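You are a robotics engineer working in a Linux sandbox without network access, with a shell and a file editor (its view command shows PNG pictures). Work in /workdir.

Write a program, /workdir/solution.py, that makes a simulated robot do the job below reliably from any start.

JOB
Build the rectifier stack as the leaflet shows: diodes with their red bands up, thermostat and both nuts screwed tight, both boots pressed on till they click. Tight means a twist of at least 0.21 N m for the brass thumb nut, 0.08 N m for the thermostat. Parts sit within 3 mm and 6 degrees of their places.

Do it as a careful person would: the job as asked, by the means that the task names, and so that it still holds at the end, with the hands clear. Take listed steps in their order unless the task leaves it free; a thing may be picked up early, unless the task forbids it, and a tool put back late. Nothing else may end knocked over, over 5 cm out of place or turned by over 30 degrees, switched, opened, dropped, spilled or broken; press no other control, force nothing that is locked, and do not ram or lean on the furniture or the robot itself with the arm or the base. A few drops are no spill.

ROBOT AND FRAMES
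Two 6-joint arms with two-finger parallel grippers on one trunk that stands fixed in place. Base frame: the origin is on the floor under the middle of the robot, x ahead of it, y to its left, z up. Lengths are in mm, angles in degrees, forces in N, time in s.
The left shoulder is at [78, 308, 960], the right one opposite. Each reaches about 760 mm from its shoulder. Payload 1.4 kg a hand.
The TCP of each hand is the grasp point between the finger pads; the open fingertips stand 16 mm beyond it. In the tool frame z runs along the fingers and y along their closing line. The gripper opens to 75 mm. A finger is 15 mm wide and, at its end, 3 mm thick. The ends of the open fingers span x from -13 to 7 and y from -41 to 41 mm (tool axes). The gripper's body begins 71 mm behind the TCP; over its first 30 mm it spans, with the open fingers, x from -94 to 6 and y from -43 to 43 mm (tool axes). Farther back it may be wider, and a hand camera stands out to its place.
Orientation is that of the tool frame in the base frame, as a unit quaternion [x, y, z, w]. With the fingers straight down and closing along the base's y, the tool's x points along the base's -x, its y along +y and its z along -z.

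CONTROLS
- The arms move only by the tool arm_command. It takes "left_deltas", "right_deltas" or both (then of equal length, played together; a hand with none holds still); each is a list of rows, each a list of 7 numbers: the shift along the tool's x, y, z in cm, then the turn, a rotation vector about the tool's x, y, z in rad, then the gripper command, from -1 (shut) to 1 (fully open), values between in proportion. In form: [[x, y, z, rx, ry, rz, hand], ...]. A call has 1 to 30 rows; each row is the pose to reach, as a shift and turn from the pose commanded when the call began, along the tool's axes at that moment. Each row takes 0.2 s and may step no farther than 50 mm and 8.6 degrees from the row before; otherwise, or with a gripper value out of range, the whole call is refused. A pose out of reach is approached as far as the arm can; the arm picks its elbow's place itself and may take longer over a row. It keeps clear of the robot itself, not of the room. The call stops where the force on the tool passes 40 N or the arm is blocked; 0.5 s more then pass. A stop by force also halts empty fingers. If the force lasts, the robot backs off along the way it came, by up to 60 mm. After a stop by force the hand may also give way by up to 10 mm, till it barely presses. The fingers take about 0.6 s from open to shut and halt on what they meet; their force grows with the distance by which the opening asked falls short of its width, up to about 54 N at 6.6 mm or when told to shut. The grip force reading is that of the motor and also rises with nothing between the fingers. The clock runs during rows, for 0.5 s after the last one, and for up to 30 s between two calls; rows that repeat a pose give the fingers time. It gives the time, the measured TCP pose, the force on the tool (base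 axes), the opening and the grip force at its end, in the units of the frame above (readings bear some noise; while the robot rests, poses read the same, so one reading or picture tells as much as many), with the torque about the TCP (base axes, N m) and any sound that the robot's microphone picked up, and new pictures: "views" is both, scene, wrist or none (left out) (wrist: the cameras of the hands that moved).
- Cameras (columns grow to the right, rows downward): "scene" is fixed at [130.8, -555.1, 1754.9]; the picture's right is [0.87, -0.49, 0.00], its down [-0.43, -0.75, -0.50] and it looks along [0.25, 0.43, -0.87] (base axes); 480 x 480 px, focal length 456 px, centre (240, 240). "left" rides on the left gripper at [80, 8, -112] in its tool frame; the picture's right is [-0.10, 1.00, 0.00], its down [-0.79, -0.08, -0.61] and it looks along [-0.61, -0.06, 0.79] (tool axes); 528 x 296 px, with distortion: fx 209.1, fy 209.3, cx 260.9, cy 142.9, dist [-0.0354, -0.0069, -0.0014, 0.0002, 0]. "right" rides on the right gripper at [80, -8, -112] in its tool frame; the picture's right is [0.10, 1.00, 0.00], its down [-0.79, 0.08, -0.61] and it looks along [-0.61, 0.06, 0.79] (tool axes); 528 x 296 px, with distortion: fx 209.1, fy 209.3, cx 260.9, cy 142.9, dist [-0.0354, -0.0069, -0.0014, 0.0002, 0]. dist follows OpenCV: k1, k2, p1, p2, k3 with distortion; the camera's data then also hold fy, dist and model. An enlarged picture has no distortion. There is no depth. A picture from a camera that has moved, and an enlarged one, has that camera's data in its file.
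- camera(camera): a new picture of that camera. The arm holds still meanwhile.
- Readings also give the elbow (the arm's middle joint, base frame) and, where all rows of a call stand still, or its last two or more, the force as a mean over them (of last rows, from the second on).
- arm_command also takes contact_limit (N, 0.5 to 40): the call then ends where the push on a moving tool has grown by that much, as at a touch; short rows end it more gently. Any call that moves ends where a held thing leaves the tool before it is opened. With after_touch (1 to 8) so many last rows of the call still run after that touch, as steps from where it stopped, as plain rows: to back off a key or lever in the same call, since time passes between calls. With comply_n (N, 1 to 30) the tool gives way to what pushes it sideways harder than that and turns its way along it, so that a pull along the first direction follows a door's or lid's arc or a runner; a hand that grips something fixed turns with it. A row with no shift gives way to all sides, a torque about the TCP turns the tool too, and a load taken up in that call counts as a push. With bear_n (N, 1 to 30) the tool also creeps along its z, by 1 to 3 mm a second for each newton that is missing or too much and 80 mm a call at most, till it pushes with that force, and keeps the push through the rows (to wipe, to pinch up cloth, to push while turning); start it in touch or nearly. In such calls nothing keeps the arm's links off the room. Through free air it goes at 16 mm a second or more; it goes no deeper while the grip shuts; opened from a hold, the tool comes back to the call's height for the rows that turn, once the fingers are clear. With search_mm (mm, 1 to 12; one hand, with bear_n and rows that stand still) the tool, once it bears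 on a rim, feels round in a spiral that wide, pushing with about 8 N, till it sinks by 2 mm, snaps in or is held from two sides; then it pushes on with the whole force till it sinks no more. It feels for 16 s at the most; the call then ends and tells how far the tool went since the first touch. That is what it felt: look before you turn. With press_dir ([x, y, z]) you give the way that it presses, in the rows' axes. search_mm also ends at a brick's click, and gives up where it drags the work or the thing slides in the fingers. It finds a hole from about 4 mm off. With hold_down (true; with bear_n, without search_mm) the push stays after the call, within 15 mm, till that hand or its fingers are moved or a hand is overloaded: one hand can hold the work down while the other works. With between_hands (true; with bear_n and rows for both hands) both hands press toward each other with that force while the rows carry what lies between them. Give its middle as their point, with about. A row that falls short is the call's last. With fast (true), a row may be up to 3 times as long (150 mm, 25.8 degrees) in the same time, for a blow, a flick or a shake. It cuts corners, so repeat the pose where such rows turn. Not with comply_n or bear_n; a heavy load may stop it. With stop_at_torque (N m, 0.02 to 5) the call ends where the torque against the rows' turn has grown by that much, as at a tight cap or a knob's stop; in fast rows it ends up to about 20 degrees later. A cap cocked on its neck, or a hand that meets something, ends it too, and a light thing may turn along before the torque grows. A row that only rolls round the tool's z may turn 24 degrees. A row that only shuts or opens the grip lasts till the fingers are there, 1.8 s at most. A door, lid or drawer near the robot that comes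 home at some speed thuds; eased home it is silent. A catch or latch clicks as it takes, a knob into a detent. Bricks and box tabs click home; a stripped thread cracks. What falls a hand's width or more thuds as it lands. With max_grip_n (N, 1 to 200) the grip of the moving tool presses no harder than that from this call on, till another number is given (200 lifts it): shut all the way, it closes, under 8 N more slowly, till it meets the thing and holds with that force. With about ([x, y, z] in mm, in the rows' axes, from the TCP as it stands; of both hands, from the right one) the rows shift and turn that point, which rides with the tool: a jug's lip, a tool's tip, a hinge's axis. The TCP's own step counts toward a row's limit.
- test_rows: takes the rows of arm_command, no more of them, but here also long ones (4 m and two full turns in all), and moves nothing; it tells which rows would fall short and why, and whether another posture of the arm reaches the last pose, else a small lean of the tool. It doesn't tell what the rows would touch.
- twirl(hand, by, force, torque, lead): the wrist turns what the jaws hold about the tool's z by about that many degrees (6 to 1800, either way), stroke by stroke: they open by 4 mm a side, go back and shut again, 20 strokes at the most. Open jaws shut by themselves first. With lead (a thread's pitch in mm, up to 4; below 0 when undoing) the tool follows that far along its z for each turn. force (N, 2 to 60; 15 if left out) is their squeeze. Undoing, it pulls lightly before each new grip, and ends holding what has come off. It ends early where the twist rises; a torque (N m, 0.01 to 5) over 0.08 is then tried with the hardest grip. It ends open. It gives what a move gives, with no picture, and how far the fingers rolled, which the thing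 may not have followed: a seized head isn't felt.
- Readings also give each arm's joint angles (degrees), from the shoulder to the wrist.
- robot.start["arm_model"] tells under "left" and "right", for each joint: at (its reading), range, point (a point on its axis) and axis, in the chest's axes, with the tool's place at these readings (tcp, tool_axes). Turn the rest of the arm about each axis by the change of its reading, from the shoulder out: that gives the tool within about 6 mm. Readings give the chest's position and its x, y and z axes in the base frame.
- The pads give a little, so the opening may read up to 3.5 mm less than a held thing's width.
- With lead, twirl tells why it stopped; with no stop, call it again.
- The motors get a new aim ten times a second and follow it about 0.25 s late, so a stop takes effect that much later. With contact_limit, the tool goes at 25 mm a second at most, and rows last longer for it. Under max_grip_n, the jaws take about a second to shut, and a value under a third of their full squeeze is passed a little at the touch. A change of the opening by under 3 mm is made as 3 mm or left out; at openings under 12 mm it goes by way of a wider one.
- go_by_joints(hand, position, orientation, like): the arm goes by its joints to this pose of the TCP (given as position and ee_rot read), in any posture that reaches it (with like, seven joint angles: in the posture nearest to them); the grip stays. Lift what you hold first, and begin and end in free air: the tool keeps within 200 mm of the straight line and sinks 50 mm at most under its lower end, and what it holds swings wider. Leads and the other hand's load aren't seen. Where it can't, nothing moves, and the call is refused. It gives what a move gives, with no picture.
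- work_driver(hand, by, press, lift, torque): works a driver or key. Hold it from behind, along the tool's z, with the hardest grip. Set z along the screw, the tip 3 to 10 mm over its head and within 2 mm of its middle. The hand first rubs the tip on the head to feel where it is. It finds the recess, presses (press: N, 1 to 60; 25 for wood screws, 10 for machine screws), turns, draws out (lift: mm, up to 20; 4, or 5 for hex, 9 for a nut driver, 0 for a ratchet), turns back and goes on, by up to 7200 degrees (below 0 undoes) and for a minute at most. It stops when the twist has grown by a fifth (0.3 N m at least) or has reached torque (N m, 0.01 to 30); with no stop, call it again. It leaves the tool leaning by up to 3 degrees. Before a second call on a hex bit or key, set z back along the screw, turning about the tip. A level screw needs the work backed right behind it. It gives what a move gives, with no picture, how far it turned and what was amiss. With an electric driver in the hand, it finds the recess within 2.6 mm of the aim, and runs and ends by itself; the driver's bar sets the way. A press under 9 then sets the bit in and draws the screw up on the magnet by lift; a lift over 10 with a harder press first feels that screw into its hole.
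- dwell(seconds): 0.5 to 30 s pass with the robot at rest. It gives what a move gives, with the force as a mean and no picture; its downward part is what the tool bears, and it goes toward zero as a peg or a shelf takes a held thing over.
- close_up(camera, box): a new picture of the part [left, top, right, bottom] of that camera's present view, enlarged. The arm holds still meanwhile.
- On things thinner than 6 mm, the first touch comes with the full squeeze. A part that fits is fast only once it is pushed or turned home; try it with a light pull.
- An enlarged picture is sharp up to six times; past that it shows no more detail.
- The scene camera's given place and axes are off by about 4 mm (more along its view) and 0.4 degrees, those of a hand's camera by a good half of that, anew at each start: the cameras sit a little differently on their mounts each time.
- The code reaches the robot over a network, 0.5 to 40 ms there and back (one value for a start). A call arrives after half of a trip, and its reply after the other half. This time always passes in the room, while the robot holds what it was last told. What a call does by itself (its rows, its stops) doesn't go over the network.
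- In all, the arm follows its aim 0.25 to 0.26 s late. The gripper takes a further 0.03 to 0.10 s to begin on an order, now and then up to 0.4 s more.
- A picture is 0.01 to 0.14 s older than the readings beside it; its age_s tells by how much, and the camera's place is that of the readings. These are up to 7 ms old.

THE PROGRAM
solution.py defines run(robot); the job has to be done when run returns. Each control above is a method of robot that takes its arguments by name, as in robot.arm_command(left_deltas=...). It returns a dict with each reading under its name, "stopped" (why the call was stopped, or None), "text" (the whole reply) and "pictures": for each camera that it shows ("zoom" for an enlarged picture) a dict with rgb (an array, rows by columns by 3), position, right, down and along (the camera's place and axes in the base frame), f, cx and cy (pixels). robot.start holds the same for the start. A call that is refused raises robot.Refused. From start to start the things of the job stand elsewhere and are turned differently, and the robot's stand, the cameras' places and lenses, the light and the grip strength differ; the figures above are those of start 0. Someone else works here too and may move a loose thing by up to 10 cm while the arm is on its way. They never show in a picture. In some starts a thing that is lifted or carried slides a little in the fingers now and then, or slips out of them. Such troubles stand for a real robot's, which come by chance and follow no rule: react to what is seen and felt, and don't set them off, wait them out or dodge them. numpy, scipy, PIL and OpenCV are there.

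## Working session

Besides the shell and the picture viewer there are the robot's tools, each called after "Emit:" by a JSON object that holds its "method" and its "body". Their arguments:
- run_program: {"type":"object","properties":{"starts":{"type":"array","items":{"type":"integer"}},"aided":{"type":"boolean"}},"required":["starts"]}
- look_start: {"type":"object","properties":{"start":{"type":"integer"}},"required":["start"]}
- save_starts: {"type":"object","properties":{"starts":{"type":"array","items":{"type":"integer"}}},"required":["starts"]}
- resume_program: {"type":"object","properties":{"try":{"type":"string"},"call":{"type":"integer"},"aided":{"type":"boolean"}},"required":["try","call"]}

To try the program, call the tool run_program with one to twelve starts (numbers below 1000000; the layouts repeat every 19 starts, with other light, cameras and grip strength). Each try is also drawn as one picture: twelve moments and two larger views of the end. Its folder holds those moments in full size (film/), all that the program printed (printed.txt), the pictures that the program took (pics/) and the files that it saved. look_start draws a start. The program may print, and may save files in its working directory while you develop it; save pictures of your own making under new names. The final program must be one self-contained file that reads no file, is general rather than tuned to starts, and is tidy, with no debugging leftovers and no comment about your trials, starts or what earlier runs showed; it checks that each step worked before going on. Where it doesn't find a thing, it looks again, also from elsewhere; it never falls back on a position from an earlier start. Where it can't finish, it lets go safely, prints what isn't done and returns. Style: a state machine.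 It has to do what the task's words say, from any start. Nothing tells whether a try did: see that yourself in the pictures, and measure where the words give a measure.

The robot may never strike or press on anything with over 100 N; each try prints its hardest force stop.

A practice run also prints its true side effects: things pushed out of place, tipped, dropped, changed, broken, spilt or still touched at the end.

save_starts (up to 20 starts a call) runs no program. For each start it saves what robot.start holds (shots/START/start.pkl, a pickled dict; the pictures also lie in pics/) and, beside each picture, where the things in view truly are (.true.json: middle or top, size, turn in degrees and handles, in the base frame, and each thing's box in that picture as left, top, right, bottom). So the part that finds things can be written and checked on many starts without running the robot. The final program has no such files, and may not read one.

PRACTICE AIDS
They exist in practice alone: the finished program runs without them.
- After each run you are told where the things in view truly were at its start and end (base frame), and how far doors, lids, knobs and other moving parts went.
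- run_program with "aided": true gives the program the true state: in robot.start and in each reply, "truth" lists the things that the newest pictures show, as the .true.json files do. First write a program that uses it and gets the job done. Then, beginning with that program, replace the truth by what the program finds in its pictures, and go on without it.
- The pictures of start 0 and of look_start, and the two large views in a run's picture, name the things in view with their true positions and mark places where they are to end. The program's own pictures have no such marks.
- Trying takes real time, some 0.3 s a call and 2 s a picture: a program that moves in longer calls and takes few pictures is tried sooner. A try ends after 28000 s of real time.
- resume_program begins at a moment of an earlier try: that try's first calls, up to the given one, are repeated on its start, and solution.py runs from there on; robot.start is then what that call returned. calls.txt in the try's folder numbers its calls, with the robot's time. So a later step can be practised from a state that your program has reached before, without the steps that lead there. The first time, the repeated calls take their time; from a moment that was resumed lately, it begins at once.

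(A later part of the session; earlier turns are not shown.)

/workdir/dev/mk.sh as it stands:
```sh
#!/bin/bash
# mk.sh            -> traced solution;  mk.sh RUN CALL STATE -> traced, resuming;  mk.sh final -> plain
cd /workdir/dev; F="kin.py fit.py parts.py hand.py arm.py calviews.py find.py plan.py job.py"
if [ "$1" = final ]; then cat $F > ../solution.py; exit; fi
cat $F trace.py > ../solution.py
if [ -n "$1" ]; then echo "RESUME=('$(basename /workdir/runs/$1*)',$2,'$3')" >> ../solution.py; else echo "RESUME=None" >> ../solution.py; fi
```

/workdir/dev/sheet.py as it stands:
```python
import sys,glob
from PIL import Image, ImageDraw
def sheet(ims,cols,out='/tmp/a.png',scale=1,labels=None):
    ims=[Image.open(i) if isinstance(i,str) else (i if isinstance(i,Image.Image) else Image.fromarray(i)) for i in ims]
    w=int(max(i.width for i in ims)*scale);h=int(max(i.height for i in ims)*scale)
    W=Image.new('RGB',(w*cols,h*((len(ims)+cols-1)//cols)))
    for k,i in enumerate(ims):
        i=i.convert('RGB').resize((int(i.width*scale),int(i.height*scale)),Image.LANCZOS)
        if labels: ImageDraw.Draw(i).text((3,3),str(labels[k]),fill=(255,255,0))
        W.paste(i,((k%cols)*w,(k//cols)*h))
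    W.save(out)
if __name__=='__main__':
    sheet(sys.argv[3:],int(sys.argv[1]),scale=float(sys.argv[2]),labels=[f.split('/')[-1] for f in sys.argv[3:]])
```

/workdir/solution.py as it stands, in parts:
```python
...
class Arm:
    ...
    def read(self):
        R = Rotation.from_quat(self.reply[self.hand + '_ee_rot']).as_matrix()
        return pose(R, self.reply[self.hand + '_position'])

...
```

```bash
cd /workdir/dev; cat plan.py
```

```text
# ------------------------------------------------------------------ grasps

HOVER = 38.0
STIFF = unit([-44, 0, -250])
SIGHT = unit([-80, 0, 128])
LEVEL_VIEW_COST = {THERMOSTAT: 14, SLEEVE: 14, COLLAR: 14, WASHER: 14, NUT: 14, BLUE_BOOT: 10, RED_BOOT: 10, COOLER: 7}
PAD_END = np.array([[6.5, 0, 16], [-5.5, 0, 16]])


class Grip:
    """A family of grasps of one width: tool poses in the part's frame, and their costs."""

    def __init__(self, width, room, poses, costs=0.0, carries=True, sink=0.0, builds=True, play=0.0):
        self.width, self.opening, self.carries = width, min(width + play + 2 * room, FULL_GAP), carries
        self.poses = np.array(poses)
        self.costs = np.broadcast_to(costs, len(self.poses))
        self.sink, self.builds, self.play = sink, builds and carries, play


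def round_grip(radius, *holds):
    """Across a round part, from all round in a plane through its axis.

    Each hold is a height on the axis and how far the fingertips reach past it; the first is the best.
    """
    turns = [tool_rot(0, a) for a in np.radians(np.arange(-180, 180, 5))]
    poses = [pose(R, (0, 0, z) - R @ (0.5, 0, 16 - past)) for z, past in holds for R in turns]
    return Grip(2 * radius, 7, poses, np.repeat(1.5 * np.arange(len(holds)), len(turns)))


def pinch(x, y, floor, heading, lean):
    """The pose with the lowest corner of the fingertips over a point and at the height `floor`."""
    R = tool_rot(np.radians(heading), np.radians(lean))
    contact = R @ (0.5 + 4.5 * np.clip(lean / 25, -1, 1), 0, 16)
    return pose(R, (x - contact[0], y - contact[1], floor - (PAD_END @ R.T)[:, 2].min()))


def flat_grip(radius, floor):
    return spread_grip(2 * radius, 6, [(0, 0, 0, 0)], floor, range(-20, 60, 5), 0)


def spread_grip(width, room, places, floor, leans, cost, carries=True):
    """Pinches at (x, y, heading, cost) with each of the leans."""
    poses = [pinch(x, y, floor, heading, lean) for x, y, heading, _ in places for lean in leans]
    return Grip(width, room, poses, np.repeat([cost + place[3] for place in places], len(leans)), carries, max(-floor, 0))


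def strip_grips(width, middle, free, headings, floors):
    """Across a long part: near its middle to carry it, farther out only to drag it."""
    near = [(middle + dx, 0, h, (1.5 * dx / free) ** 2) for dx in np.linspace(-1.5, 1.5, 7) * free for h in headings]
    far = [(x, 0, h, 0) for x in (-104, -85, -55, -30, 30, 55, 85, 104) for h in headings]
    return [spread_grip(width, 7, near, floor, range(-20, 55, 5), cost) for floor, cost in floors] + [
        spread_grip(width, 7, far, floors[0][0], range(0, 55, 5), 1, False)]


def tilted_grip(width, top):
    """Across a tall block with one finger low on its side and the other just below its top edge."""
    poses, costs = [], []
    for roll in np.radians((-22, -17, -11, 11, 17, 22)):
        for lean in np.radians(range(0, 50, 5)):
            R = rot_x(roll) @ tool_rot(0, lean)
            low = PAD_END[(PAD_END @ R.T)[:, 2].argmin()]
            for x in (-12, 0, 12):
                poses.append(pose(R, np.array([x, 0, top / 2]) - R @ low))
                costs.append(1 + (roll / 0.25) ** 2 + (x / 14) ** 2)
    return Grip(width + 3, 7, poses, costs, builds=False)


def endwise_grip(length, radius):
    """From end to end of a round part that lies on its side."""
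    turns = [rot_x(np.pi / 2) @ rot_x(roll) @ rot_z(yaw) @ tool_rot(0, np.radians(1))
             for roll in np.radians((-15, 0, 15)) for yaw in (0, np.pi)]
    return Grip(length, 9, [pose(R, (0, 0, length / 2) - R @ (0.5, 0, 19 - 0.75 * radius)) for R in turns], 3, builds=False)


def bar_grips(x):
    tab = [(x, y, h, -y / 20) for y in (-38, -55) for h in (90, -90)]
    return strip_grips(50, 0.15 * x, 14, (0, 180), ((0.2, 3), (-3, 1), (-6, 0))) + [
        spread_grip(30, 6, tab, floor, range(0, 55, 5), cost, False) for floor, cost in ((0.2, 3), (-4, 2))]


FINGERTIP = Grip(0, 0, [], carries=False)
GRIPS = {
    LOWER_BAR: bar_grips(-TAB_X),
    UPPER_BAR: bar_grips(TAB_X),
    LOCATOR: strip_grips(54, 0, 40, (0,), ((0.6, 1), (-4, 0))) + [
        spread_grip(11, 9, [(s * DIODE_PITCH / 2, 0, 90, 0) for s in (-1, 1)], floor, range(20, 65, 5), cost)
        for floor, cost in ((0.6, 5), (-4, 4))],
    COOLER: strip_grips(54, 0, 16, (0,), ((2, 0),)) + [
        tilted_grip(54, 34),
        spread_grip(8.2, 5, [(s * 108.3, 0, 90, 0) for s in (-1, 1)], 4.8, range(10, 56, 3), 1, False)],
    DIODE: [round_grip(21, (16.5, 6.5), (17, 4))],
    SLEEVE: [round_grip(7, (26, 7), (29, 4))],
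    COLLAR: [flat_grip(14, 0.8)],
    WASHER: [flat_grip(12, 0.2)],
    NUT: [round_grip(14.4, (9, 6), (9.5, 4))],
    THERMOSTAT: [round_grip(11, (14.6, 8), (14.6, 5)), endwise_grip(27, 11)],
    BLUE_BOOT: [round_grip(9.5, (13, 7.5), (13, 5)), endwise_grip(23, 9.5)],
    RED_BOOT: [round_grip(9.5, (13, 7.5), (13, 5)), endwise_grip(23, 9.5)],
}


def spins(kind):
    """The turns about a part's own axis that leave it the same."""
    count = 24 if kind.radius else 2 if kind in (LOCATOR, COOLER) else 1
    return np.array([pose(rot_z(2 * np.pi * k / count)) for k in range(count)])


# ---------------------------------------------------------------- the table

ON_RESTS = (LOWER_BAR, UPPER_BAR, LOCATOR, WASHER)
FREE_REACH = 590.0


def drawn_in(arm, way, balls):
    """The same way, but with the hand's and its load's balls kept near while the arm swings round: tall things stand farther out."""
    outer = (reach(arm.hand, apply_all(way, balls[:, :3])) + balls[:, 3]).max(1)
    outward = (way[:, :3, 3] - arm_base(arm.hand)) * (1, 1, 0) / reach(arm.hand, way[:, :3, 3])[:, None]
    limit = max(FREE_REACH, *outer[[0, -1]]) if np.linalg.norm(outward[-1] - outward[0]) < 0.12 else FREE_REACH
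    inner = [way[0], *shifted(way, -np.maximum(outer - limit, 0)[:, None] * outward), way[-1]]
    return np.array([blend(A, B, t) for A, B in zip(inner, inner[1:]) for t in np.arange(0, apart(A, B)[0], 25) / max(apart(A, B)[0], 1)]
                    + inner[-1:])


def outline_of_largest(mask):
    """The convex cover of a mask's largest broad patch."""
    broad = cv2.morphologyEx(mask.astype(np.uint8), cv2.MORPH_OPEN, np.ones((9, 9)))
    patches = cv2.findContours(broad, cv2.RETR_EXTERNAL, cv2.CHAIN_APPROX_SIMPLE)[0]
    if not patches:
        raise Trouble('the table was not made out')
    return cv2.fillConvexPoly(np.zeros_like(broad), cv2.convexHull(max(patches, key=cv2.contourArea)), 1) > 0


class Scene:
    """The known parts, and a map of how far each place is from anything else on the mat."""

    def __init__(self):
        self.things, self.open_mat = [], None

    def of(self, kind):
        return [thing for thing in self.things if thing.kind is kind]

    @property
    def base(self):
        return self.of(BASE)[0]

    @property
    def loose(self):
        return [thing for thing in self.things if thing.kind in LOOSE_KINDS and not thing.built]

    def floors(self):
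        """The heights on the stack at which a fallen part can come to lie."""
        built = sorted((thing for thing in self.things if thing.built and thing.kind.radius is None), key=lambda thing: thing.T[2, 3])
        return [TABLE_Z + PLATE_Z] + [top.T[2, 3] + box[5] for top in built[-1:] for box in top.kind.shape.boxes[:1 + (top.kind is COOLER)]]

    def add_washer_rest(self):
        """The washers lie side by side on the two ribs of a rest, which the fingers have to keep off."""
        washers = [thing.T[:3, 3] for thing in self.of(WASHER) if thing.on_rib]
        if len(washers) == 2 and abs(np.linalg.norm(washers[1] - washers[0]) - 2 * RIB_X) < 6:
            x, y, _ = washers[1] - washers[0]
            rest = Thing(WASHER_REST, pose(rot_z(np.arctan2(y, x)), np.r_[np.mean(washers, 0)[:2], TABLE_Z]))
            self.things = [thing for thing in self.things if thing.kind is not WASHER_REST] + [rest]

    def rests_under(self, thing):
        return [rest for rest in self.of(WASHER_REST) if thing.on_rib and rest.beside(thing.middle) < 0]

    def others(self, *skip):
        """What can hide a part from a camera, as (shape, pose)."""
        return [(thing.kind.shape, thing.T) for thing in self.things if thing not in skip] + [(DECK, np.eye(4))]

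    def move_base(self, T):
        for thing in self.things:
            if thing.built:
                thing.T = T @ thing.place
        self.base.T = T

    def map_mat(self, views):
        masks = [view.blocked for view in views]
        for view in views:
            cover = view.blocked.astype(np.uint8)
            for thing in self.things:
                for hull in thing.kind.shape.hulls():
                    px, depth = view.project(apply(thing.T, hull))
                    if depth.min() > 30:
                        outline = cv2.convexHull(np.clip(px, -4000, 4000).round().astype(np.int32))
                        cv2.fillConvexPoly(cover, outline, 1)
                        cv2.polylines(cover, [outline], True, 1, int(10 * view.f / depth.mean()) + 1)
            view.blocked = cover > 0
        chart = Chart(views, MAP_LOW, MAP_HIGH, MAP_CELL)
        seen = chart.layer(None, 8) > 0.004
        taken = seen & (chart.layer('mat', 8) < 0.3) | ~outline_of_largest(chart.layer('green', 0) > 0.35)
        for view, mask in zip(views, masks):
            view.blocked = mask
        cells = np.stack(np.meshgrid(*(MAP_LOW[k] + MAP_CELL * np.arange(chart.size[k]) for k in (0, 1)), 0), -1)[:, :, 0]
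        for thing in self.things:
            if thing.kind in ON_RESTS and not thing.built:
                taken |= ~seen & (thing.beside(cells) < 8)
        taken[[0, -1]], taken[:, [0, -1]] = True, True
        self.open_mat = MAP_CELL * cv2.distanceTransform((~taken).astype(np.uint8), cv2.DIST_L2, 5)

    def mat_room(self, pts):
        j, i = np.moveaxis(np.round((pts[..., :2] - MAP_LOW) / MAP_CELL).astype(int), -1, 0)
        return self.open_mat[np.clip(i, 0, len(self.open_mat) - 1), np.clip(j, 0, self.open_mat.shape[1] - 1)]

    def clearance(self, pts, radii, skip, far=12.0):
        """How far balls are from the table and the parts, up to `far`."""
        radii = np.broadcast_to(radii, pts.shape[:-1])
        room = np.minimum(pts[..., 2] - radii - TABLE_Z, far)
        for things, top in (([self.base], STUD_TOP), ([t for t in self.things if t.kind is not BASE], None)):
            things = [thing for thing in things if thing not in skip]
            top = TABLE_Z + top if top else max([thing.corners[:, 2].max() for thing in things], default=0)
            low = pts[..., 2] - radii < top + far
            p, r, least = pts[low], radii[low], room[low]
            for thing in things:
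                corners = thing.corners
                a, b = corners.min(0) - far, corners.max(0) + far
                near = np.flatnonzero((p[:, 0] + r > a[0]) & (p[:, 0] - r < b[0]) & (p[:, 1] + r > a[1]) & (p[:, 1] - r < b[1]))
                least[near] = np.minimum(least[near], thing.clearance(p[near]) - r[near])
            room[low] = least
        return room

    def floor_room(self, pts, skip):
        """How far places on the table are from the parts and, unless they are as high as the rests, from anything else."""
        room = np.where(pts[..., 2] > TABLE_Z + REST_Z - 4, 99, self.mat_room(pts))
        for thing in self.things:
            if thing not in skip and not thing.built:
                room = np.minimum(room, thing.beside(pts))
        return room

    def hand_cost(self, arm, tools, opening, skip, lift=HOVER, easy_lean=28):
        """What speaks against the hand being at each of the tool poses; infinite where it can't be."""
        cost = np.full(tools.shape[:-2], np.inf)
        askew = np.abs(tools[..., 2, 1]) * (opening > 0)
        ok = (tools[..., 2, 2] < -0.25) & (askew < 0.4)
        above = shifted(tools[ok], lift * UP + 10 * AHEAD * (tools[ok][:, :1, 3] < 230))
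        spare = np.minimum(arm.model.slack(tools[ok], opening), arm.model.slack(above, opening))
        ok[ok] = spare > 1
        T, spare = tools[ok], spare[spare > 1]
        balls = hand_balls(arm.hand, opening)
        tips = balls[:, 2] > 0
        rooms = np.zeros((len(T), 4))
        for k in range(0, len(T), 3000):
            pts = apply_all(T[k:k + 3000], balls[:, :3])
            room = self.clearance(pts, balls[:, 3], skip)
            low = np.where(pts[:, tips, 2] < TABLE_Z + 14, self.mat_room(pts[:, tips]), 12)
            low = np.minimum(low + 2, self.clearance(pts[:, tips] + 5 * UP, balls[tips, 3], skip))
            camera = np.where(pts[:, -1, 2] < TABLE_Z + 30, self.mat_room(pts[:, -1]), 20)
            rooms[k:k + 3000] = np.c_[room[:, tips].min(1), room[:, ~tips].min(1), low.min(1), camera]
        lean = np.degrees(np.arccos(np.clip(T[:, 2, :3] @ STIFF, -1, 1)))
        cost[ok] = np.where((rooms[:, 0] > -0.6) & (rooms[:, 1] > 2.5), 0, np.inf) + (lean / easy_lean) ** 2 + 10 * askew[ok] ** 2 \
            + 3 * ramp(spare, 16, 0) ** 2 + 0.3 * ramp(spare, 50, 0) + 3 * ramp(rooms[:, 1], 10, 2) ** 2 + 4 * ramp(rooms[:, 2], 5, 0) \
            + 8 * ramp(rooms[:, 3], 18, 8)
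        for other in arm.shunned:
            cost[ok] += 5 * np.exp(-((T - other)[:, :2, 3] ** 2).sum(1) / 1600 - ((T - other)[:, :3, :3] ** 2).sum((1, 2)) / 0.4)
        return cost

    def route(self, arm, tool, load=None):
        """Commands that go up, across and down to a pose, clear of everything."""
        opening = max(arm.gap, arm.opening)
        balls = hand_balls(arm.hand, opening)
        if load:
            outline = np.r_[footprint(load.kind), np.vstack(load.kind.shape.hulls())]
            balls = np.r_[balls, np.c_[apply(arm.hold, outline), np.zeros(len(outline))]]
        way = drawn_in(arm, arm.arc(tool, int(np.clip(max(np.divide(apart(arm.aim, tool), (15, 6))), 4, 40))), balls)
        rises = np.arange(0, 200, 10.0)
        pts = apply_all(way, balls[:, :3])[:, None] + rises[:, None, None] * UP
        room = self.clearance(pts, balls[:, 3], [load], 20.0).min(2)
        if room[:, 0].min() > min(room[0, 0], room[-1, 0], 18) - 1 > 5 and apart(way[0], tool)[0] < 120 \
                and arm.model.slack(way, opening).min() > 0:
            return arm.rows(way, 20)
        blocked = (room < 18) | ((pts[..., 2] - balls[:, 3]).min(2) < TABLE_Z + 45)
        rise = np.where(blocked, rises + 10, 0).max(1)
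        rise = np.max([rise[np.clip(np.arange(len(way)) + k, 0, len(way) - 1)] - 4 * abs(k) for k in range(-8, 9)], 0)

        def lifted(T, height):
            T = shifted(T, height * UP)
            inward = unit((arm_base(arm.hand) - T[:3, 3]) * (1, 1, 0))
            options = np.array([shifted(T, d * toward) for d in range(0, 150, 5) for toward in (inward, AHEAD)])
            fine = arm.model.slack(options, opening) > 0.5
            if load:
                fine &= PLATFORM.distance(apply_all(options, balls[:, :3])).min(1) > 12
            return options[np.argmax(fine)]

        up, down = ([lifted(way[k], h) for h in np.linspace(0, rise[k], 6)] for k in (0, -1))
< truncated lines 285-365 >
...s, balls[:, :3])) - balls[:, 3]).min(1) > 1.5


def unlike(tools, other):
    """How much grasps differ from another in where the fingertips come down; 1 is a clear difference."""
    shift = (tools - other)[..., :3, 3] + 16 * (tools - other)[..., :3, 2]
    turn = np.linalg.norm(np.cross(tools[..., :3, 1], other[:3, 1]), axis=-1)
    lean = np.linalg.norm((tools - other)[..., :3, 2], axis=-1)
    return np.sqrt((shift ** 2).sum(-1) / 100 + (turn / 0.4) ** 2 + (lean / 0.9) ** 2)


def plan_move(scene, arms, thing, goal, lift=HOVER, keep_clear=(), banned=(), stir=0):
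    """The first move of the cheapest way to bring a part to the goal pose, or with no goal out of the way.

    Grasps like the banned ones cost more; `stir` adds that much chance to the costs of the places to put it down.
    """
    kind = thing.kind
    options = [(arm, grip) for arm in arms for grip in GRIPS[kind]]
    owner = [(arm, grip, G) for arm, grip in options for G in grip.poses]
    extra = np.concatenate([np.where(fits_part(arm, kind, grip), grip.costs, np.inf) for arm, grip in options])
    aslant = np.array([not grip.builds or kind.radius is None and grip.width < 50 for _, grip, _ in owner])
    carries = np.array([grip.carries for _, grip, _ in owner])

    def costs(poses, rise=HOVER, putting=True, easy_lean=28):
        """Cost by pose, grasp and spin. Fingers that stand beyond the part's underside let go that much higher."""
        frames = (np.array(poses)[:, None] @ spins(kind))[:, None]
        return np.concatenate([scene.hand_cost(arm, shifted(frames @ grip.poses[:, None], putting * grip.sink * UP),
                                               grip.opening, [thing], rise, easy_lean) for arm, grip in options], 1)

    picks = costs([thing.T], putting=False)[0] + extra[:, None]
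    tools = (thing.T @ spins(kind)) @ np.array([G for _, _, G in owner])[:, None]
    for rest in scene.rests_under(thing):
        picks += 40 * ramp(np.abs(tools[..., :3, 1] @ rest.T[:3, 1]), 0.3, 0.9) ** 2
    picks += 5 * sum(np.exp(-unlike(tools, T) ** 2) for T in banned) ** 1.5
    pick = picks.min(1)

    def move(g, target, purpose, cost):
        return Move(*owner[g][:2], tools[g, picks[g].argmin()], target, purpose, cost)

    best = None
    if not np.isfinite(pick).any():
        return best
    if goal is not None:
        level = ramp(np.array([G[2, :3] @ SIGHT for _, _, G in owner]), -0.55, -0.25) * LEVEL_VIEW_COST.get(kind, 2)
        finish = np.where(carries, costs([goal], lift, True, 20)[0].min(1) + np.where(aslant, 20, 0) + level, np.inf)
        g = (pick + finish).argmin()
        if np.isfinite(pick[g] + finish[g]):
            best = move(g, goal, 'build', pick[g] + finish[g])
            if best.cost < 8:
                return best
    poses, prices = relay_poses(scene, thing, keep_clear)
    relays = len(poses)
    if kind.radius is None:
        poses += drag_poses(scene, thing)
    if not poses:
        return best
    table = np.vstack([costs(poses[k:k + 12]).min(2) for k in range(0, len(poses), 12)])
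    regrasp = np.where([grip.sink > 0 for _, grip, _ in owner], np.inf, extra)
    prices = np.r_[prices, np.ones(len(poses) - relays)] + 4 + stir * np.random.default_rng(stir).random(len(poses))
    onward = np.zeros(len(poses))
    if goal is not None:
        rest = finish
        for _ in range(3):
            onward = (table + regrasp + rest).min(1)
            rest = np.minimum(finish, np.where(carries, (table + (prices + onward)[:, None])[:relays].min(0, initial=np.inf), np.inf))
    onward[relays:] = np.minimum(onward, np.min(reaches(np.array(poses)[:, :3, 3]), 0) / 5)[relays:]
    total = pick + table + (prices + onward)[:, None]
    total[:relays, ~carries] = np.inf
    p, g = np.unravel_index(total.argmin(), total.shape)
    if np.isfinite(total[p, g]) and (best is None or total[p, g] < best.cost):
        best = move(g, poses[p], 'relay' if p < relays else 'drag', total[p, g])
    return best


def plan_draw(scene, arm, thing, grip, tools, costs, purpose):
    """The moves that draw a part toward an arm from the best of some tool poses."""
    costs = costs + scene.hand_cost(arm, tools, grip.opening, [thing], 25)
    tool, moves = tools[costs.argmin()], []
    for target in drag_poses(scene, thing) if np.isfinite(costs.min()) else ():
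        shift = target[:3, 3] - thing.T[:3, 3]
        gain = reach(arm.hand, thing.middle) - reach(arm.hand, thing.middle + shift)
        if gain > 0.7 * np.linalg.norm(shift) and np.linalg.norm(shift) < 110:
            way = scene.hand_cost(arm, shifted(tool, np.outer((0.33, 0.67, 1), shift)), grip.opening, [thing], 25)
            moves.append(Move(arm, grip, tool, target, purpose, costs.min() - gain / 10 + way.max() / 2))
    return moves


def cheapest(moves):
    return min((move for move in moves if np.isfinite(move.cost)), key=lambda move: move.cost, default=None)


def plan_pinch(scene, arms, thing):
    """How to draw a round part nearer, pinched in whichever way it lies; None if there is no way."""
    kind, moves = thing.kind, []
    if kind.radius is None:
        return None
    size = np.hypot(kind.radius, kind.height / 2 + 2) if thing.lying else kind.radius
    grip = Grip(2 * kind.radius, 6, [], carries=False, play=2 * (size - kind.radius))
    low, top = thing.corners[:, 2].min(), thing.corners[:, 2].max()
    shorts, highest = ((-6, -3, 0), low + kind.radius - 5) if thing.lying else ((-3, 0, 3), max(top - 10, low + 1))
    options = np.array(list(product(shorts, np.linspace(low + 0.8, highest, 6), range(-24, 25, 8), range(30, 68))))
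    for arm in arms:
        out = unit((thing.middle - arm_base(arm.hand)) * (1, 1, 0))
        heading = np.degrees(np.arctan2(out[1], out[0]))
        tools = np.array([pinch(*(thing.middle - short * out)[:2], floor, heading + turn, lean) for short, floor, turn, lean in options])
        costs = options[:, 0] + 4 * (options[:, 1] - low) / (top - low) + 3 * thing.lying * np.abs(tools[:, :3, 1] @ thing.T[:3, 2])
        moves += plan_draw(scene, arm, thing, grip, tools, costs, 'drag')
    return cheapest(moves)


def plan_rake(scene, arms, thing):
    """How to draw a part nearer with a fingertip on its top, or in a hole of it; None if there is no way."""
    if thing.kind.radius:
        spots = [np.r_[thing.middle[:2], thing.corners[:, 2].max() - 0.5]]
    else:
        spots = apply(thing.T, grid((-STUD_X, STUD_X), (0,), thing.kind.shape.boxes[0][5] - 1.5))
    moves = []
    for arm, spot in product(arms, spots):
        balls, out = hand_balls(arm.hand, 0), unit((spot - arm_base(arm.hand)) * (1, 1, 0))
        tools = pose(np.array([tool_rot(np.arctan2(out[1], out[0]) + turn, lean) @ rot_z(roll) for turn in (-0.25, 0, 0.25)
                               for lean in np.radians(range(20, 76, 3)) for roll in np.radians(range(-100, 101, 10))]))
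        low = apply_all(tools, balls[:, :3])[..., 2] - balls[:, 3]
        tools[:, :3, 3] = spot + 3 * out - 16 * tools[:, :3, 2] * (1, 1, 0) - low[:, balls[:, 2] > 12].min(1)[:, None] * UP
        clear = (thing.clearance(apply_all(tools, balls[:, :3])) - balls[:, 3])[:, balls[:, 2] < 0].min(1) > 0
        costs = np.where(clear, 20 * thing.lying * np.abs(tools[:, 2, 0]), np.inf)
        moves += plan_draw(scene, arm, thing, FINGERTIP, tools, costs, 'rake')
    return cheapest(moves)


def plan_strokes(scene, arms, thing, seated, opening):
    """An arm, a grasp of a screw at its seat, and how many degrees the hand can turn either way from there."""
    grip, best = GRIPS[thing.kind][0], (np.inf, None, None, 0)
    angles = np.arange(0, 360, 5)
    for arm in arms:
        for lean in (10, 0, 20):
            G = min(grip.poses, key=lambda G: apart(G, pose(tool_rot(0, np.radians(lean))))[1])
            tools = np.array([seated @ pose(rot_z(a)) @ G for a in np.radians(angles)])
            costs = np.where(arm.model.slack(tools) > 8, scene.hand_cost(arm, tools, opening, [thing]), np.inf)
            for half in range(4, 16):
                means = np.mean([np.roll(costs, k) for k in range(-half, half + 1)], 0) + 40 / half + abs(lean - 10) / 10
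                if means.min() < best[0]:
                    best = (means.min(), arm, tools[means.argmin()], 5 * half)
    return best[1:]


def plan_look(scene, arm, thing):
    """A tool pose over a part from which the camera sees much of it."""
    (x, y, _), height = thing.middle, thing.corners[:, 2].max() + (25 if thing.kind.radius else 70)
    tools = np.array([pinch(max(x, 200), y, height, heading, lean) for heading in range(0, 360, 15) for lean in (-35, -20, -5, 10)])
    costs = scene.hand_cost(arm, tools, FULL_GAP, [thing], 20)
    for k in np.flatnonzero(np.isfinite(costs)):
        view = View(arm.lens, tools[k] @ arm.model.mount)
        costs[k] += 15 * (hidden(view.eye, thing.corners, scene.others(thing)) | ~view.shows(thing.corners)).mean()
    return tools[costs.argmin()] if np.isfinite(costs).any() else arm.aim


def plan_press(scene, arms, thing):
    """An arm and the pose in which its shut fingertips touch the top of a part."""
    tools = np.array([thing.T @ pinch(0, 0, thing.kind.height, heading, lean) for heading in range(0, 360, 15) for lean in (0, 10, 20)])
    costs = np.array([scene.hand_cost(arm, shifted(tools, -8 * UP), 0, [thing], HOVER + 8, 8) for arm in arms])
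    k, g = np.unravel_index(costs.argmin(), costs.shape)
    return (arms[k], tools[g]) if np.isfinite(costs[k, g]) else (None, None)


# ------------------------------------------------------------------ the job


def seat(x=0.0, y=0.0, z=0.0):
    return pose(None, (x, y, PLATE_Z + z))


def on_studs(kind, z):
    return [(kind, seat(side * STUD_X, 0, z)) for side in (-1, 1)]


NUTS = on_studs(NUT, 49)
STEPS = ([(THERMOSTAT, seat(0, PIN_Y))] + on_studs(SLEEVE, 0) + [(LOWER_BAR, seat()), (LOCATOR, seat(z=4))]
         + [(DIODE, seat(k * DIODE_PITCH, 0, 4)) for k in (0, -1, 1)] + [(UPPER_BAR, seat(z=24)), (COOLER, seat(z=28))]
         + on_studs(COLLAR, 38) + on_studs(WASHER, 46) + NUTS + NUTS[:1]
         + [(BLUE_BOOT, seat(-TAB_X, POST_Y, 4)), (RED_BOOT, seat(TAB_X, POST_Y, 28))])


def entry_rise(kind, place):
    """How far above its place a part first meets what it goes over or into."""
    if kind is THERMOSTAT:
        return 8.0
    if kind is DIODE:
        return 6.0
    if kind in (BLUE_BOOT, RED_BOOT):
        return POST_TOP - 4
    return STUD_TOP - place[2, 3]


# ---------------------------------------------------------- towing the base

TRAIL = 260.0
BASE_RIM = np.r_[grid(np.linspace(-120, 120, 17), (-70, 70), 0), grid((-120, 120), np.linspace(-55, 55, 8), 0)]


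def towed(T, side, shift):
    """The poses of the base while one stud is pulled along a line and the rest trails after it."""
    stud, tail = apply(T, [(side * STUD_X, 0, 0), (side * (STUD_X - TRAIL), 0, 0)])
    count = int(np.linalg.norm(shift) / 15) + 1
    poses = []
    for _ in range(count):
        stud = stud + shift / count
        along = unit(stud - tail)
        tail = stud - TRAIL * along
        poses.append(pose(rot_z(np.arctan2(side * along[1], side * along[0])), stud - STUD_X * along))
    return poses


def far_approaches(scene, arms):
    """For each part that only a leaning hand gets at: the low balls of the hand in some grasps, and their costs."""
    found = []
    for thing in scene.loose:
        if min(reaches(thing.middle)) < 480 and thing.middle[0] > 230:
            continue
        balls, costs = [], []
        for arm in arms:
            for grip in GRIPS[thing.kind]:
                tools = (thing.T @ spins(thing.kind))[:, None] @ grip.poses[fits_part(arm, thing.kind, grip)]
                tools = tools.reshape(-1, 4, 4)
                cost = scene.hand_cost(arm, tools, grip.opening, scene.things) + (0 if grip.carries else 6)
                hand = hand_balls(arm.hand, grip.opening)
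                hand = hand[(hand[:, 2] < -30) | (hand[:, 2] > 14)]
                for k in np.flatnonzero(cost < min(cost.min(initial=np.inf) + 5, 20))[::2]:
                    balls.append(np.c_[apply(tools[k], hand[:, :3]), hand[:, 3]])
                    costs.append(cost[k])
        if costs:
            keep = np.linspace(0, len(costs) - 1, min(len(costs), 40)).astype(int)
            found.append((np.array(balls)[keep], np.array(costs)[keep] - min(costs)))
    return found


def reaches(point):
    return [reach(hand, point) for hand in SIDE]


def site_cost(T, approaches):
    """What speaks against building with the base at pose T."""
    cost = 0.0
    for x, y, weight in ((-STUD_X, 0, 1), (STUD_X, 0, 1), (0, PIN_Y, 0.5), (-TAB_X, POST_Y, 0.3), (TAB_X, POST_Y, 0.3)):
        point = apply(T, [x, y, 0])
        near, far = sorted(reaches(point))
        cost += weight * ((max(near - 455, 0) / 20) ** 2 + (max(far - 500, 0) / 60) ** 2 + (max(250 - point[0], 0) / 15) ** 2)
    for balls, costs in approaches:
        room = (BASE.shape.distance(apply(inv(T), balls[..., :3])) - balls[..., 3]).min(1)
        cost += min((costs + 3 * ramp(room, 25, 10) + 30 * ramp(room, 10, -5)).min(), 30)
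    return cost


def plan_tow(scene, arms):
    """The first pull (stud, shift) toward a better site, the poses on the whole way there, and the parts in that way."""
    base = scene.base
    approaches = far_approaches(scene, arms)
    small = [thing for thing in scene.loose if thing.kind.radius and thing.kind not in ON_RESTS]
    middles = np.array([thing.middle * (1, 1, 0) + (TABLE_Z + 20) * UP for thing in small]).reshape(-1, 3)
    sizes = np.array([np.hypot(thing.kind.radius, thing.lying * thing.kind.height / 2) for thing in small])
    gaps = BASE.shape.distance(apply(inv(base.T), middles)) - sizes
    best = (site_cost(base.T, approaches), None, [], [])
    for shift in grid(np.arange(-200, 1, 20), np.arange(-125, 126, 25), 0):
        for sides in ((1,), (-1,), (1, -1), (-1, 1)):
            if np.linalg.norm(shift) < 30:
                continue
            way = [base.T]
            for side in sides:
                way += towed(way[-1], side, shift + apply(base.T, [side * STUD_X, 0, 0]) - apply(way[-1], [side * STUD_X, 0, 0]))
            rim = apply_all(np.array(way), BASE_RIM).reshape(-1, 3)
            moved = base.beside(rim)
            room = scene.floor_room(rim[moved > 6], small + [base])
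            if (room < np.minimum(0.25 * moved[moved > 6], 14)).any():
                continue
            left = BASE.shape.distance(apply_all(np.array([inv(T) for T in way]), middles)) - sizes
            crowded = (left.min(0) < np.minimum(gaps - 4, 16)) | (left[-1] < np.minimum(gaps - 4, 28))
            cost = 1.5 * len(sides) + 2.0 * crowded.sum() + np.linalg.norm(shift) / 200
            if cost < best[0]:
                cost += site_cost(way[-1], approaches)
            if cost < best[0]:
                best = (cost, (sides[0], shift), way, [thing for thing, yes in zip(small, crowded) if yes])
    return best[1:]
```

```bash
cd /workdir/dev; ./mk.sh && python3 -c "import ast;ast.parse(open('/workdir/solution.py').read());print('ok')"; cat off.py | head -70; cat trace.py | head -120
```

```text
ok
# offline helpers: job=get('026_start5',335,'INSPECT')
import sys; sys.path.insert(0,"/workdir/dev"); from dv import *
os.chdir('/tmp'); sys.path.insert(0,'/workdir/dev')
exec(compile(''.join(open('/workdir/dev/%s.py'%n).read() for n in 'kin fit parts hand arm calviews find plan job trace'.split()),'sol','exec'),globals())
ROBOT=None
def get(run,call,state): return unsnap(pickle.load(open('/workdir/runs/%s/snaps.pkl'%run,'rb')),(call,state))
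_C={}
def runinfo(run):
    if run not in _C:
        d='/workdir/runs/'+run; L=pickle.load(open(d+'/log.pkl','rb')); fs=sorted(glob.glob(d+'/pics/*_zoom.png'),key=lambda f:int(os.path.basename(f).split('_')[0]))
        cs=[(n,k['camera']) for n,name,k,r in L if name=='close_up']; fs=fs[-len(cs):]
        _C[run]=(dict((n,(f,h)) for (n,h),f in zip(cs,fs)),L,pickle.load(open(d+'/snaps.pkl','rb')))
    return _C[run]
def before(run,call):
    S=runinfo(run)[2]; ks=[k for k in S if k[0]!='mat' and k[0]<call]; return unsnap(S,ks[-1])
def pic(run,call,job=None,grow=1.5):
    P,L,S=runinfo(run); f,h=P[call]; job=job or before(run,call); arm=[a for a in job.arms if a.hand==h][0]
    shot=json.load(open(f[:-4]+'.json')); shot['rgb']=cv2.imread(f)[...,::-1]
    arm.reply=[r for n,name,k,r in L if n<call and name!='close_up' and h+'_finger_gap' in r][-1]
    u,_,vt=np.linalg.svd(np.c_[shot['right'],shot['down'],shot['along']]); read=pose(u@vt,shot['position'])@inv(arm.model.mount)
    v=View(shot,arm.model.camera(read)); v.read,v.arm=read,arm; v.blocked=hand_mask(v,v.T@arm.model.fingers,arm.gap,grow); return v
def show(items,cols=2,scale=.62):
    fs=[]
    for i,(v,shape,T,*o) in enumerate(items): overlay([v],shape,T,o[0] if o else (),'/tmp/s%d.jpg'%i); fs.append('/tmp/s%d.jpg'%i)
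    os.system('python3 /workdir/dev/sheet.py %d %f %s'%(cols,scale,' '.join(fs)))

import pickle, time, io, os, sys, traceback
G=globals(); OUT=open('trace.txt','w'); SNAPS={}; CALLS=[0]
def fmt(v):
    if isinstance(v,(np.ndarray,list,tuple)): return '['+' '.join(fmt(x) for x in v)+']'
    if isinstance(v,(float,np.floating)): return ('%.2f' if abs(v)<1 else '%.1f')%v
    return str(v)
def TR(*x): OUT.write(' '.join(map(fmt,x))+'\n'); OUT.flush()
def extra(r):
    t=r['text']
    if 'chest axes' not in t: return ''
    m=' SHORT'+t[t.index('out of reach')+44:].split('\n')[0][:110] if 'out of reach' in t else ''
    t=t[t.index('chest axes'):]; return m+'|'.join(l for l in t[t.index(']]')+2:].split('\n') if l and not l.startswith('stops so far'))[:200]
class Logged:
    def __init__(s,r): s._r=r; s.start=r.start; s.Refused=r.Refused; s.log=[]
    def __getattr__(s,n):
        f=getattr(s._r,n)
        def g(**k):
            try: r=f(**k)
            except s.Refused as e: TR('   REFUSED',n,str(e)[:200]); raise
            CALLS[0]+=1; s.log.append((CALLS[0],n,k,{a:b for a,b in r.items() if a!='pictures'})); return r
        return g
NAMED={id(v):k for k,v in list(G.items()) if isinstance(v,(Kind,Grip)) or isinstance(v,type) and v.__module__==Kind.__module__}
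for _k,_gs in GRIPS.items():
    for _i,_g in enumerate(_gs): NAMED[id(_g)]='GRIPS[%s][%d]'%(NAMED[id(_k)],_i)
class PK(pickle.Pickler):
    def persistent_id(s,o): return 'ROBOT' if isinstance(o,Logged) else NAMED.get(id(o))
class UPK(pickle.Unpickler):
    def persistent_load(s,n): return eval(n,G)
def snap(job):
    b=io.BytesIO(); v,job.views=job.views,[]; m=job.scene.open_mat
    if m is not None: job.scene.open_mat=SNAPS.setdefault(('mat',id(m)),m) is m and id(m)
    keep=[(a,a.reply,a.lens) for a in job.arms]
    for a in job.arms: a.reply={k:x for k,x in a.reply.items() if k!='pictures'}; a.lens=dict(a.lens,rgb=None)
    PK(b).dump(job); job.views=v; job.scene.open_mat=m
    for a,r,l in keep: a.reply,a.lens=r,l
    return b.getvalue()
def unsnap(S,key):
    job=UPK(io.BytesIO(S[key])).load()
    if job.scene.open_mat is not None: job.scene.open_mat=S[('mat',job.scene.open_mat)]
    for a in job.arms: a.lens['rgb']=np.zeros((296,528,3),'u1'); a.shunned=getattr(a,'shunned',[])
    return job
def short(T): return T[:3,3].round().astype(int).tolist()
def lean_of(T): return int(np.degrees(np.arccos(-np.clip(T[2,2],-1,1)))*np.sign(-T[2,0]))
_step=Job.step
def step(job,state):
    SNAPS[(CALLS[0],state.name)]=snap(job); t=time.process_time()
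    TR(CALLS[0],state.name,job.part.kind.name if job.part and state.name not in('SURVEY','CHOOSE_PART','TOW','SITE_BASE') else '')
    nxt=_step(job,state); m=job.move
    if state is State.PLAN and nxt is State.INSPECT: TR('   move',m.purpose,m.arm.hand,'lean',lean_of(m.tool),'w',m.grip.width,'cost',m.cost,'from',short(job.part.T),'r',int(reaches(job.part.middle)[m.arm.hand=='right']),'lying'*bool(job.part.lying),'to',short(m.target))
    if state is State.SURVEY: TR('   found',' '.join('%s%s%.2f'%(t.kind.name.replace(' ','')[:6],short(t.T)[:2],t.quality) for t in job.scene.things).replace(', ',','),'MISSING',[k.name for k in LOOSE_KINDS if len(job.scene.of(k))<k.count])
    if state is State.SITE_BASE: TR('   base',short(job.scene.base.T),np.degrees(np.arctan2(*job.scene.base.T[1::-1,0])),job.pull)
    if state is State.SEARCH and job.part: TR('   at',short(job.part.T),'lying'*bool(job.part.lying),job.part.quality)
    if nxt in(State.RECOVER,State.FINISH): TR('   TROUBLE',job.trouble)
    if time.process_time()-t>8: TR('   cpu',time.process_time()-t)
    return nxt
Job.step=step
_seat=Job.look_at_seat
def look_at_seat(job,arm):
    r=_seat(job,arm); f=r[0]; goal=job.goal
    TR('   CHECK',f.merit,f.count,(inv(goal)@f.T)[:3,3],r[1]-job.rise,np.degrees(np.arccos(min(f.T[2,2],1))),'' if r[1]<job.rise+3 and r[2]<3.5 else 'NOT'); return r
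Job.look_at_seat=look_at_seat
_play=Arm.play
def play(a,commands,openings=None,**o):
    st=_play(a,commands,openings,**o); fr=sys._getframe(1); chain=[]
    while fr and fr.f_code.co_name!='step': chain.append(fr.f_code.co_name); fr=fr.f_back
    e=extra(a.reply)
    if e or not {'swing','follow_route'}&set(chain):
        TR('   .',CALLS[0],a.hand[0],[c for c in chain if c not in('run','line','play','sink')][0],'z',a.tool[2,3],'lag',a.read()[:3,3]-commands[-1][:3,3],np.degrees(rotvec(a.read()[:3,:3]@commands[-1][:3,:3].T)).round(1).tolist(),'F',np.round(a.reply[a.hand+'_force']).astype(int),'tq',a.torque[2],'gap',a.gap,e)
    return st
Arm.play=play
_anchor=Arm.anchor
def anchor(a):
    d=a.adrift; c=a.commanded; _anchor(a)
    if d: TR('   . anchor',CALLS[0],'was',a.commanded[:3,3]-c[:3,3],'now',a.read()[:3,3]-a.commanded[:3,3],extra(a.reply))
Arm.anchor=anchor
_locate=locate
def overlay(views,shape,T,others,name):
    ims=[]
    for v in views[:2]:
        k=2; im=cv2.resize(v.rgb,None,fx=k,fy=k,interpolation=cv2.INTER_CUBIC)
        for u,w in (visible_edges(v,shape,T,others)[1]+.5)*k-.5: cv2.circle(im,(int(u*16),int(w*16)),20,(255,255,0),-1,cv2.LINE_AA,4)
        ims.append(im)
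    cv2.imwrite(name,np.hstack(ims)[...,::-1],[cv2.IMWRITE_JPEG_QUALITY,80])
def locate(views,shape,guess,sigma,pivot=None,others=(),*a,**k):
    f=_locate(views,shape,guess,sigma,pivot,others,*a,**k); fr=sys._getframe(1); who=fr.f_code.co_name
    while who in('<genexpr>','locate_part'): fr=fr.f_back; who=fr.f_code.co_name
    if who not in('<listcomp>','fit_thing','find_base'):
        p=guess[:3,3] if pivot is None else pivot
        key=(CALLS[0],who); best=BEST.get(key,-9); BEST[key]=max(best,f.merit)
        if f.merit>best:
            TR('   ~',CALLS[0],who,'%.2f/%.2f n%d'%(f.merit,f.share,f.count),'d',apply(f.T@inv(guess),p)-p,'r',np.degrees(rotvec(f.T[:3,:3]@guess[:3,:3].T)))
            if who!='calibrate': overlay(views,shape,f.T,others,'o%04d_%s.jpg'%key)
    return f
BEST={}
def run(robot):
    global ROBOT
    ROBOT=robot=Logged(robot); t0=time.process_time()
    try:
        if RESUME:
            S=pickle.load(open('/workdir/runs/%s/snaps.pkl'%RESUME[0],'rb')); job=unsnap(S,RESUME[1:]); CALLS[0]=RESUME[1]
            for a in job.arms:
                old=a.read(); a.reply=robot.start if a.hand+'_position' in robot.start else a.reply
                TR('resume',a.hand,*apart(old,a.read()))
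            if 'experiment' in G: experiment(job)
            else: job.run(State[RESUME[2]])
        else: Job(robot).run()
    except Exception: TR(traceback.format_exc()); print(traceback.format_exc()[-600:])
    finally:
        pickle.dump(SNAPS,open('snaps.pkl','wb')); pickle.dump(robot.log,open('log.pkl','wb')); TR('END',CALLS[0],'cpu',time.process_time()-t0)
```

```bash
cd /workdir/dev; sed -n 150,333p fit.py
```

```text
        out = cv2.remap(self.smooth if image is None else image, grid, None, cv2.INTER_LINEAR,
                        borderMode=cv2.BORDER_REPLICATE)
        return out.reshape(px.shape[:-1] + out.shape[2:])

    def edge_maps(self):
        """Saturated edge strength across each of twelve directions."""
        if self.edges is None:
            img = cv2.GaussianBlur(self.smooth, (0, 0), 0.9)
            img = img / np.sqrt(img.mean(2, keepdims=True) / 160 + 0.2)
            gx, gy = (cv2.Sobel(img, cv2.CV_32F, *o, scale=0.125) for o in ((1, 0), (0, 1)))
            xx, xy, yy = (gx * gx).sum(2), (gx * gy).sum(2), (gy * gy).sum(2)
            maps = []
            for a in np.arange(12) * np.pi / 12:
                c, s = float(np.cos(a)), float(np.sin(a))
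                across = c * c * xx + 2 * c * s * xy + s * s * yy
                g = np.maximum(across - 3 * (xx + yy - across), 0)
                maps.append(np.uint8(255 * np.where(self.blocked, 0.15, g / (g + 30)) + 0.5))
            self.edges = np.array(maps)
        return self.edges * np.float32(1 / 255)


# ------------------------------------------------ fitting shapes to pictures


def hidden(eye, pts, others):
    """Which points lie behind one of the other shapes, given as (shape, pose)."""
    behind = np.zeros(len(pts), bool)
    for shape, T in others:
        back = inv(T)
        behind |= shape.hides(apply(back, eye), apply(back, pts), 1.0)
    return behind


def visible_edges(view, shape, T, others=(), spacing=5.0):
    """Edge points of a shape at pose T that the view shows, with their pixels and normals."""
    shape = shape[view] if isinstance(shape, dict) else shape
    eye = apply(inv(T), view.eye)
    step = spacing * max(np.linalg.norm(eye), 100.0) / view.f
    pts, dirs = shape.outline(eye, step)
    pts, dirs = apply(T, pts), dirs @ T[:3, :3].T
    ok = np.flatnonzero(view.shows(pts) & ~hidden(view.eye, pts, others))
    px = view.project(pts[ok])[0]
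    distinct = np.sort(np.unique(np.round(px / 2) @ (1, 1000), return_index=True)[1])
    pts, dirs, px = pts[ok[distinct]], dirs[ok[distinct]], px[distinct]
    along = view.project(pts + 0.1 * dirs)[0] - px
    along /= np.linalg.norm(along, axis=1, keepdims=True) + 1e-9
    return pts, px, np.c_[along[:, 1], -along[:, 0]]


def find_edges(view, px, normal, reach):
    """Offset along each normal to the best colour step, and how clear that step is."""
    s = np.arange(-reach - 1.5, reach + 1.51, 0.5)
    line = px[:, None] + s[None, :, None] * normal[:, None]
    along = np.c_[-normal[:, 1], normal[:, 0]][:, None]
    profile = sum(view.sample(line + k * along) for k in (-1.6, 0, 1.6)) / 3
    slope = np.linalg.norm(profile[:, 4:] - profile[:, :-4], axis=2) / 2
    level = np.sqrt(profile[:, 2:-2].mean(2) / 160 + 0.2)
    s = s[2:-2]
    peak = np.zeros_like(slope, bool)
    peak[:, 1:-1] = (slope[:, 1:-1] >= slope[:, :-2]) & (slope[:, 1:-1] > slope[:, 2:])
    g = (slope / level) ** 2
    clear = g / (g + 40)
    merit = np.where(peak, clear * g ** 0.1 * np.exp(-0.8 * (s / reach) ** 2), 0)
    k = np.clip(merit.argmax(1), 1, len(s) - 2)
    rows = np.arange(len(px))
    a, b, c = slope[rows, k - 1], slope[rows, k], slope[rows, k + 1]
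    nudge = np.clip(0.25 * (a - c) / np.minimum(a - 2 * b + c, -1e-6), -0.25, 0.25)
    return s[k] + nudge, np.where(merit.max(1) > 0, clear[rows, k], 0)


def twist(T, move, pivot):
    """T after a shift move[:3] and a turn move[3:] about the pivot, both in base axes."""
    R = rot(move[3:])
    return pose(R, pivot + move[:3] - R @ pivot) @ T


class Fit:
    """A fitted pose, the share of edge points that agree with it, and its spread."""

    def __init__(self, T, share=0.0, count=0, cov=None, pivot=None, cost=0.0):
        self.T, self.share, self.count, self.cov, self.pivot, self.cost = T, share, count, cov, pivot, cost

    @property
    def merit(self):
        return self.share - 0.006 * self.cost


def refine(views, shape, guess, sigma, pivot, others=(), start=None, reaches=(5, 3.5, 2.5, 2, 2)):
    """Robust least-squares fit of a shape's edges; sigma holds the doubt in the guess (mm, degrees)."""
    prior = np.diag(1 / (np.asarray(sigma, float) * np.repeat([1, np.pi / 180], 3)) ** 2)
    move = np.zeros(6) if start is None else start.copy()
    for reach in reaches:
        T = twist(guess, move, pivot)
        rows, offsets, clears = [], [], []
        for view in views:
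            pts, px, normal = visible_edges(view, shape, T, others)
            if len(pts) < 3:
                continue
            offset, clear = find_edges(view, px, normal, reach)
            depth = view.project(pts)[1]
            across = np.c_[normal, -(normal * (px - view.centre)).sum(1) / view.f] * (view.f / depth)[:, None]
            across = across @ view.T[:3, :3].T
            rows.append(np.c_[across, np.cross(pts - pivot - move[:3], across)])
            offsets.append(offset)
            clears.append(clear)
        if sum(map(len, rows)) < 10:
            return Fit(T)
        J, offset, clear = np.vstack(rows), np.concatenate(offsets), np.concatenate(clears)
        step = np.zeros(6)
        for scale in (reach / 2, reach / 3, reach / 4, reach / 5):
            w = clear / (1 + ((offset - J @ step) / scale) ** 2) ** 2 / 0.6 ** 2
            H = J.T @ (w[:, None] * J) + prior
            step = np.linalg.solve(H, J.T @ (w * offset) - prior @ move)
        move += step
    agree = clear * np.exp(-0.5 * ((offset - J @ step) / 0.7) ** 2)
    return Fit(twist(guess, move, pivot), agree.mean(), len(agree), np.linalg.inv(H), pivot,
               min(move @ prior @ move, 60.0))


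def edge_sample(view, shape, T, others, count):
    """Some of the edge points that show: their places, their pixels, and the edge map for each."""
    pts, px, normal = visible_edges(view, shape, T, others)
    keep = np.linspace(0, len(pts) - 1, min(len(pts), count)).astype(int)
    return pts[keep], px[keep], (np.arctan2(normal[keep, 1], normal[keep, 0]) * 12 / np.pi).round().astype(int) % 12


def best_shifts(view, shape, T, others, reach, count):
    """The shifts in the picture (pixels) at which the shape's edges match best."""
    pts, px, bins = edge_sample(view, shape, T, others, 260)
    if len(pts) < 10:
        return [], None
    maps = [np.pad(m, reach, constant_values=0.1) for m in view.edge_maps()]
    total = np.zeros((2 * reach + 1,) * 2, np.float32)
    for (u, v), k in zip(px.round().astype(int), bins):
        total += maps[k][v:v + 2 * reach + 1, u:u + 2 * reach + 1]
    total /= len(pts)
    tops = np.argwhere(total >= cv2.dilate(total, np.ones((7, 7), np.uint8)))
    tops = tops[np.argsort(-total[tops[:, 0], tops[:, 1]])[:count]]
    return [(total[v, u], np.array([u, v]) - reach) for v, u in tops], pts.mean(0)


def best_moves(view, shape, guess, sigma, pivot, others, count):
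    """The shifts and turns at which the shape's edges match best, bred from random ones on ever sharper maps."""
    pts, _, bins = edge_sample(view, shape, guess, others, 140)
    if len(pts) < 10:
        return []
    scale, rng = np.asarray(sigma, float) * np.repeat([1, np.pi / 180], 3), np.random.default_rng(0)
    elite = np.zeros((60, 6))
    for spread, blur in ((1, 7), (0.45, 5), (0.3, 3), (0.2, 3), (0.12, 1), (0.06, 1)):
        draws = np.r_[elite, np.repeat(elite, 30, 0) + spread * rng.normal(size=(1800, 6))]
        maps = np.array([cv2.GaussianBlur(cv2.dilate(m, np.ones((blur, blur))), (0, 0), blur / 2.3) for m in view.edge_maps()])
        maps = np.pad(maps, ((0, 0), (1, 1), (1, 1)), constant_values=0.15)
        moves = draws * scale
        px = view.project(apply_all(pose(rot(moves[:, 3:]), pivot + moves[:, :3]), pts - pivot))[0].round().astype(int) + 1
        score = maps[bins, px[..., 1].clip(0, view.height + 1), px[..., 0].clip(0, view.width + 1)].mean(1)
        elite = draws[np.argsort(0.004 * (draws ** 2).sum(1) - score)[:60]]
    unlike = np.tril(np.linalg.norm(elite[:, None] - elite, axis=2) < 0.5, -1).sum(1) == 0
    return list(elite[unlike][:count] * scale)


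def locate(views, shape, guess, sigma, pivot=None, others=(), reach=25, turns=(0,), tries=3, bred=0, trust=None):
    """Search `reach` pixels around the guess, at each of the turns about the vertical, and by `bred` free moves; then refine.

    `trust` gives a weight from 0 to 1 for each pose found.
    """
    view = views[0]
    pivot = guess[:3, 3] if pivot is None else pivot
    doubt = np.diag((np.asarray(sigma, float) * np.repeat([1, np.pi / 180], 3)) ** 2)
    starts = []
    for turn in np.radians(turns):
        base = np.r_[np.cross(turn * UP, pivot - guess[:3, 3]), turn * UP]
        shifts, middle = best_shifts(view, shape, twist(guess, base, pivot), others, int(reach), tries)
        for score, shift in shifts:
            at = view.project(middle)[0]
            basis = np.r_[np.eye(3), np.cross(np.eye(3), middle - pivot)]
            J = ((view.project(middle + 0.01 * basis)[0] - at) / 0.01).T
            starts.append((score, base + doubt @ J.T @ np.linalg.solve(J @ doubt @ J.T + 0.01 * np.eye(2), shift)))
    starts = [s for _, s in sorted(starts, key=lambda s: -s[0])[:tries]] + [np.zeros(6)]
    fits = [refine(views, shape, guess, sigma, pivot, others, s, (8, 6, 4, 3, 2.5, 2, 2)) for s in starts]
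    if bred:
        fits += [refine(views, shape, guess, sigma, pivot, others, s) for s in best_moves(view, shape, guess, sigma, pivot, others, bred)]
    for fit in fits if trust else ():
        fit.share *= trust(fit.T)
    return max(fits, key=lambda f: f.merit)
```

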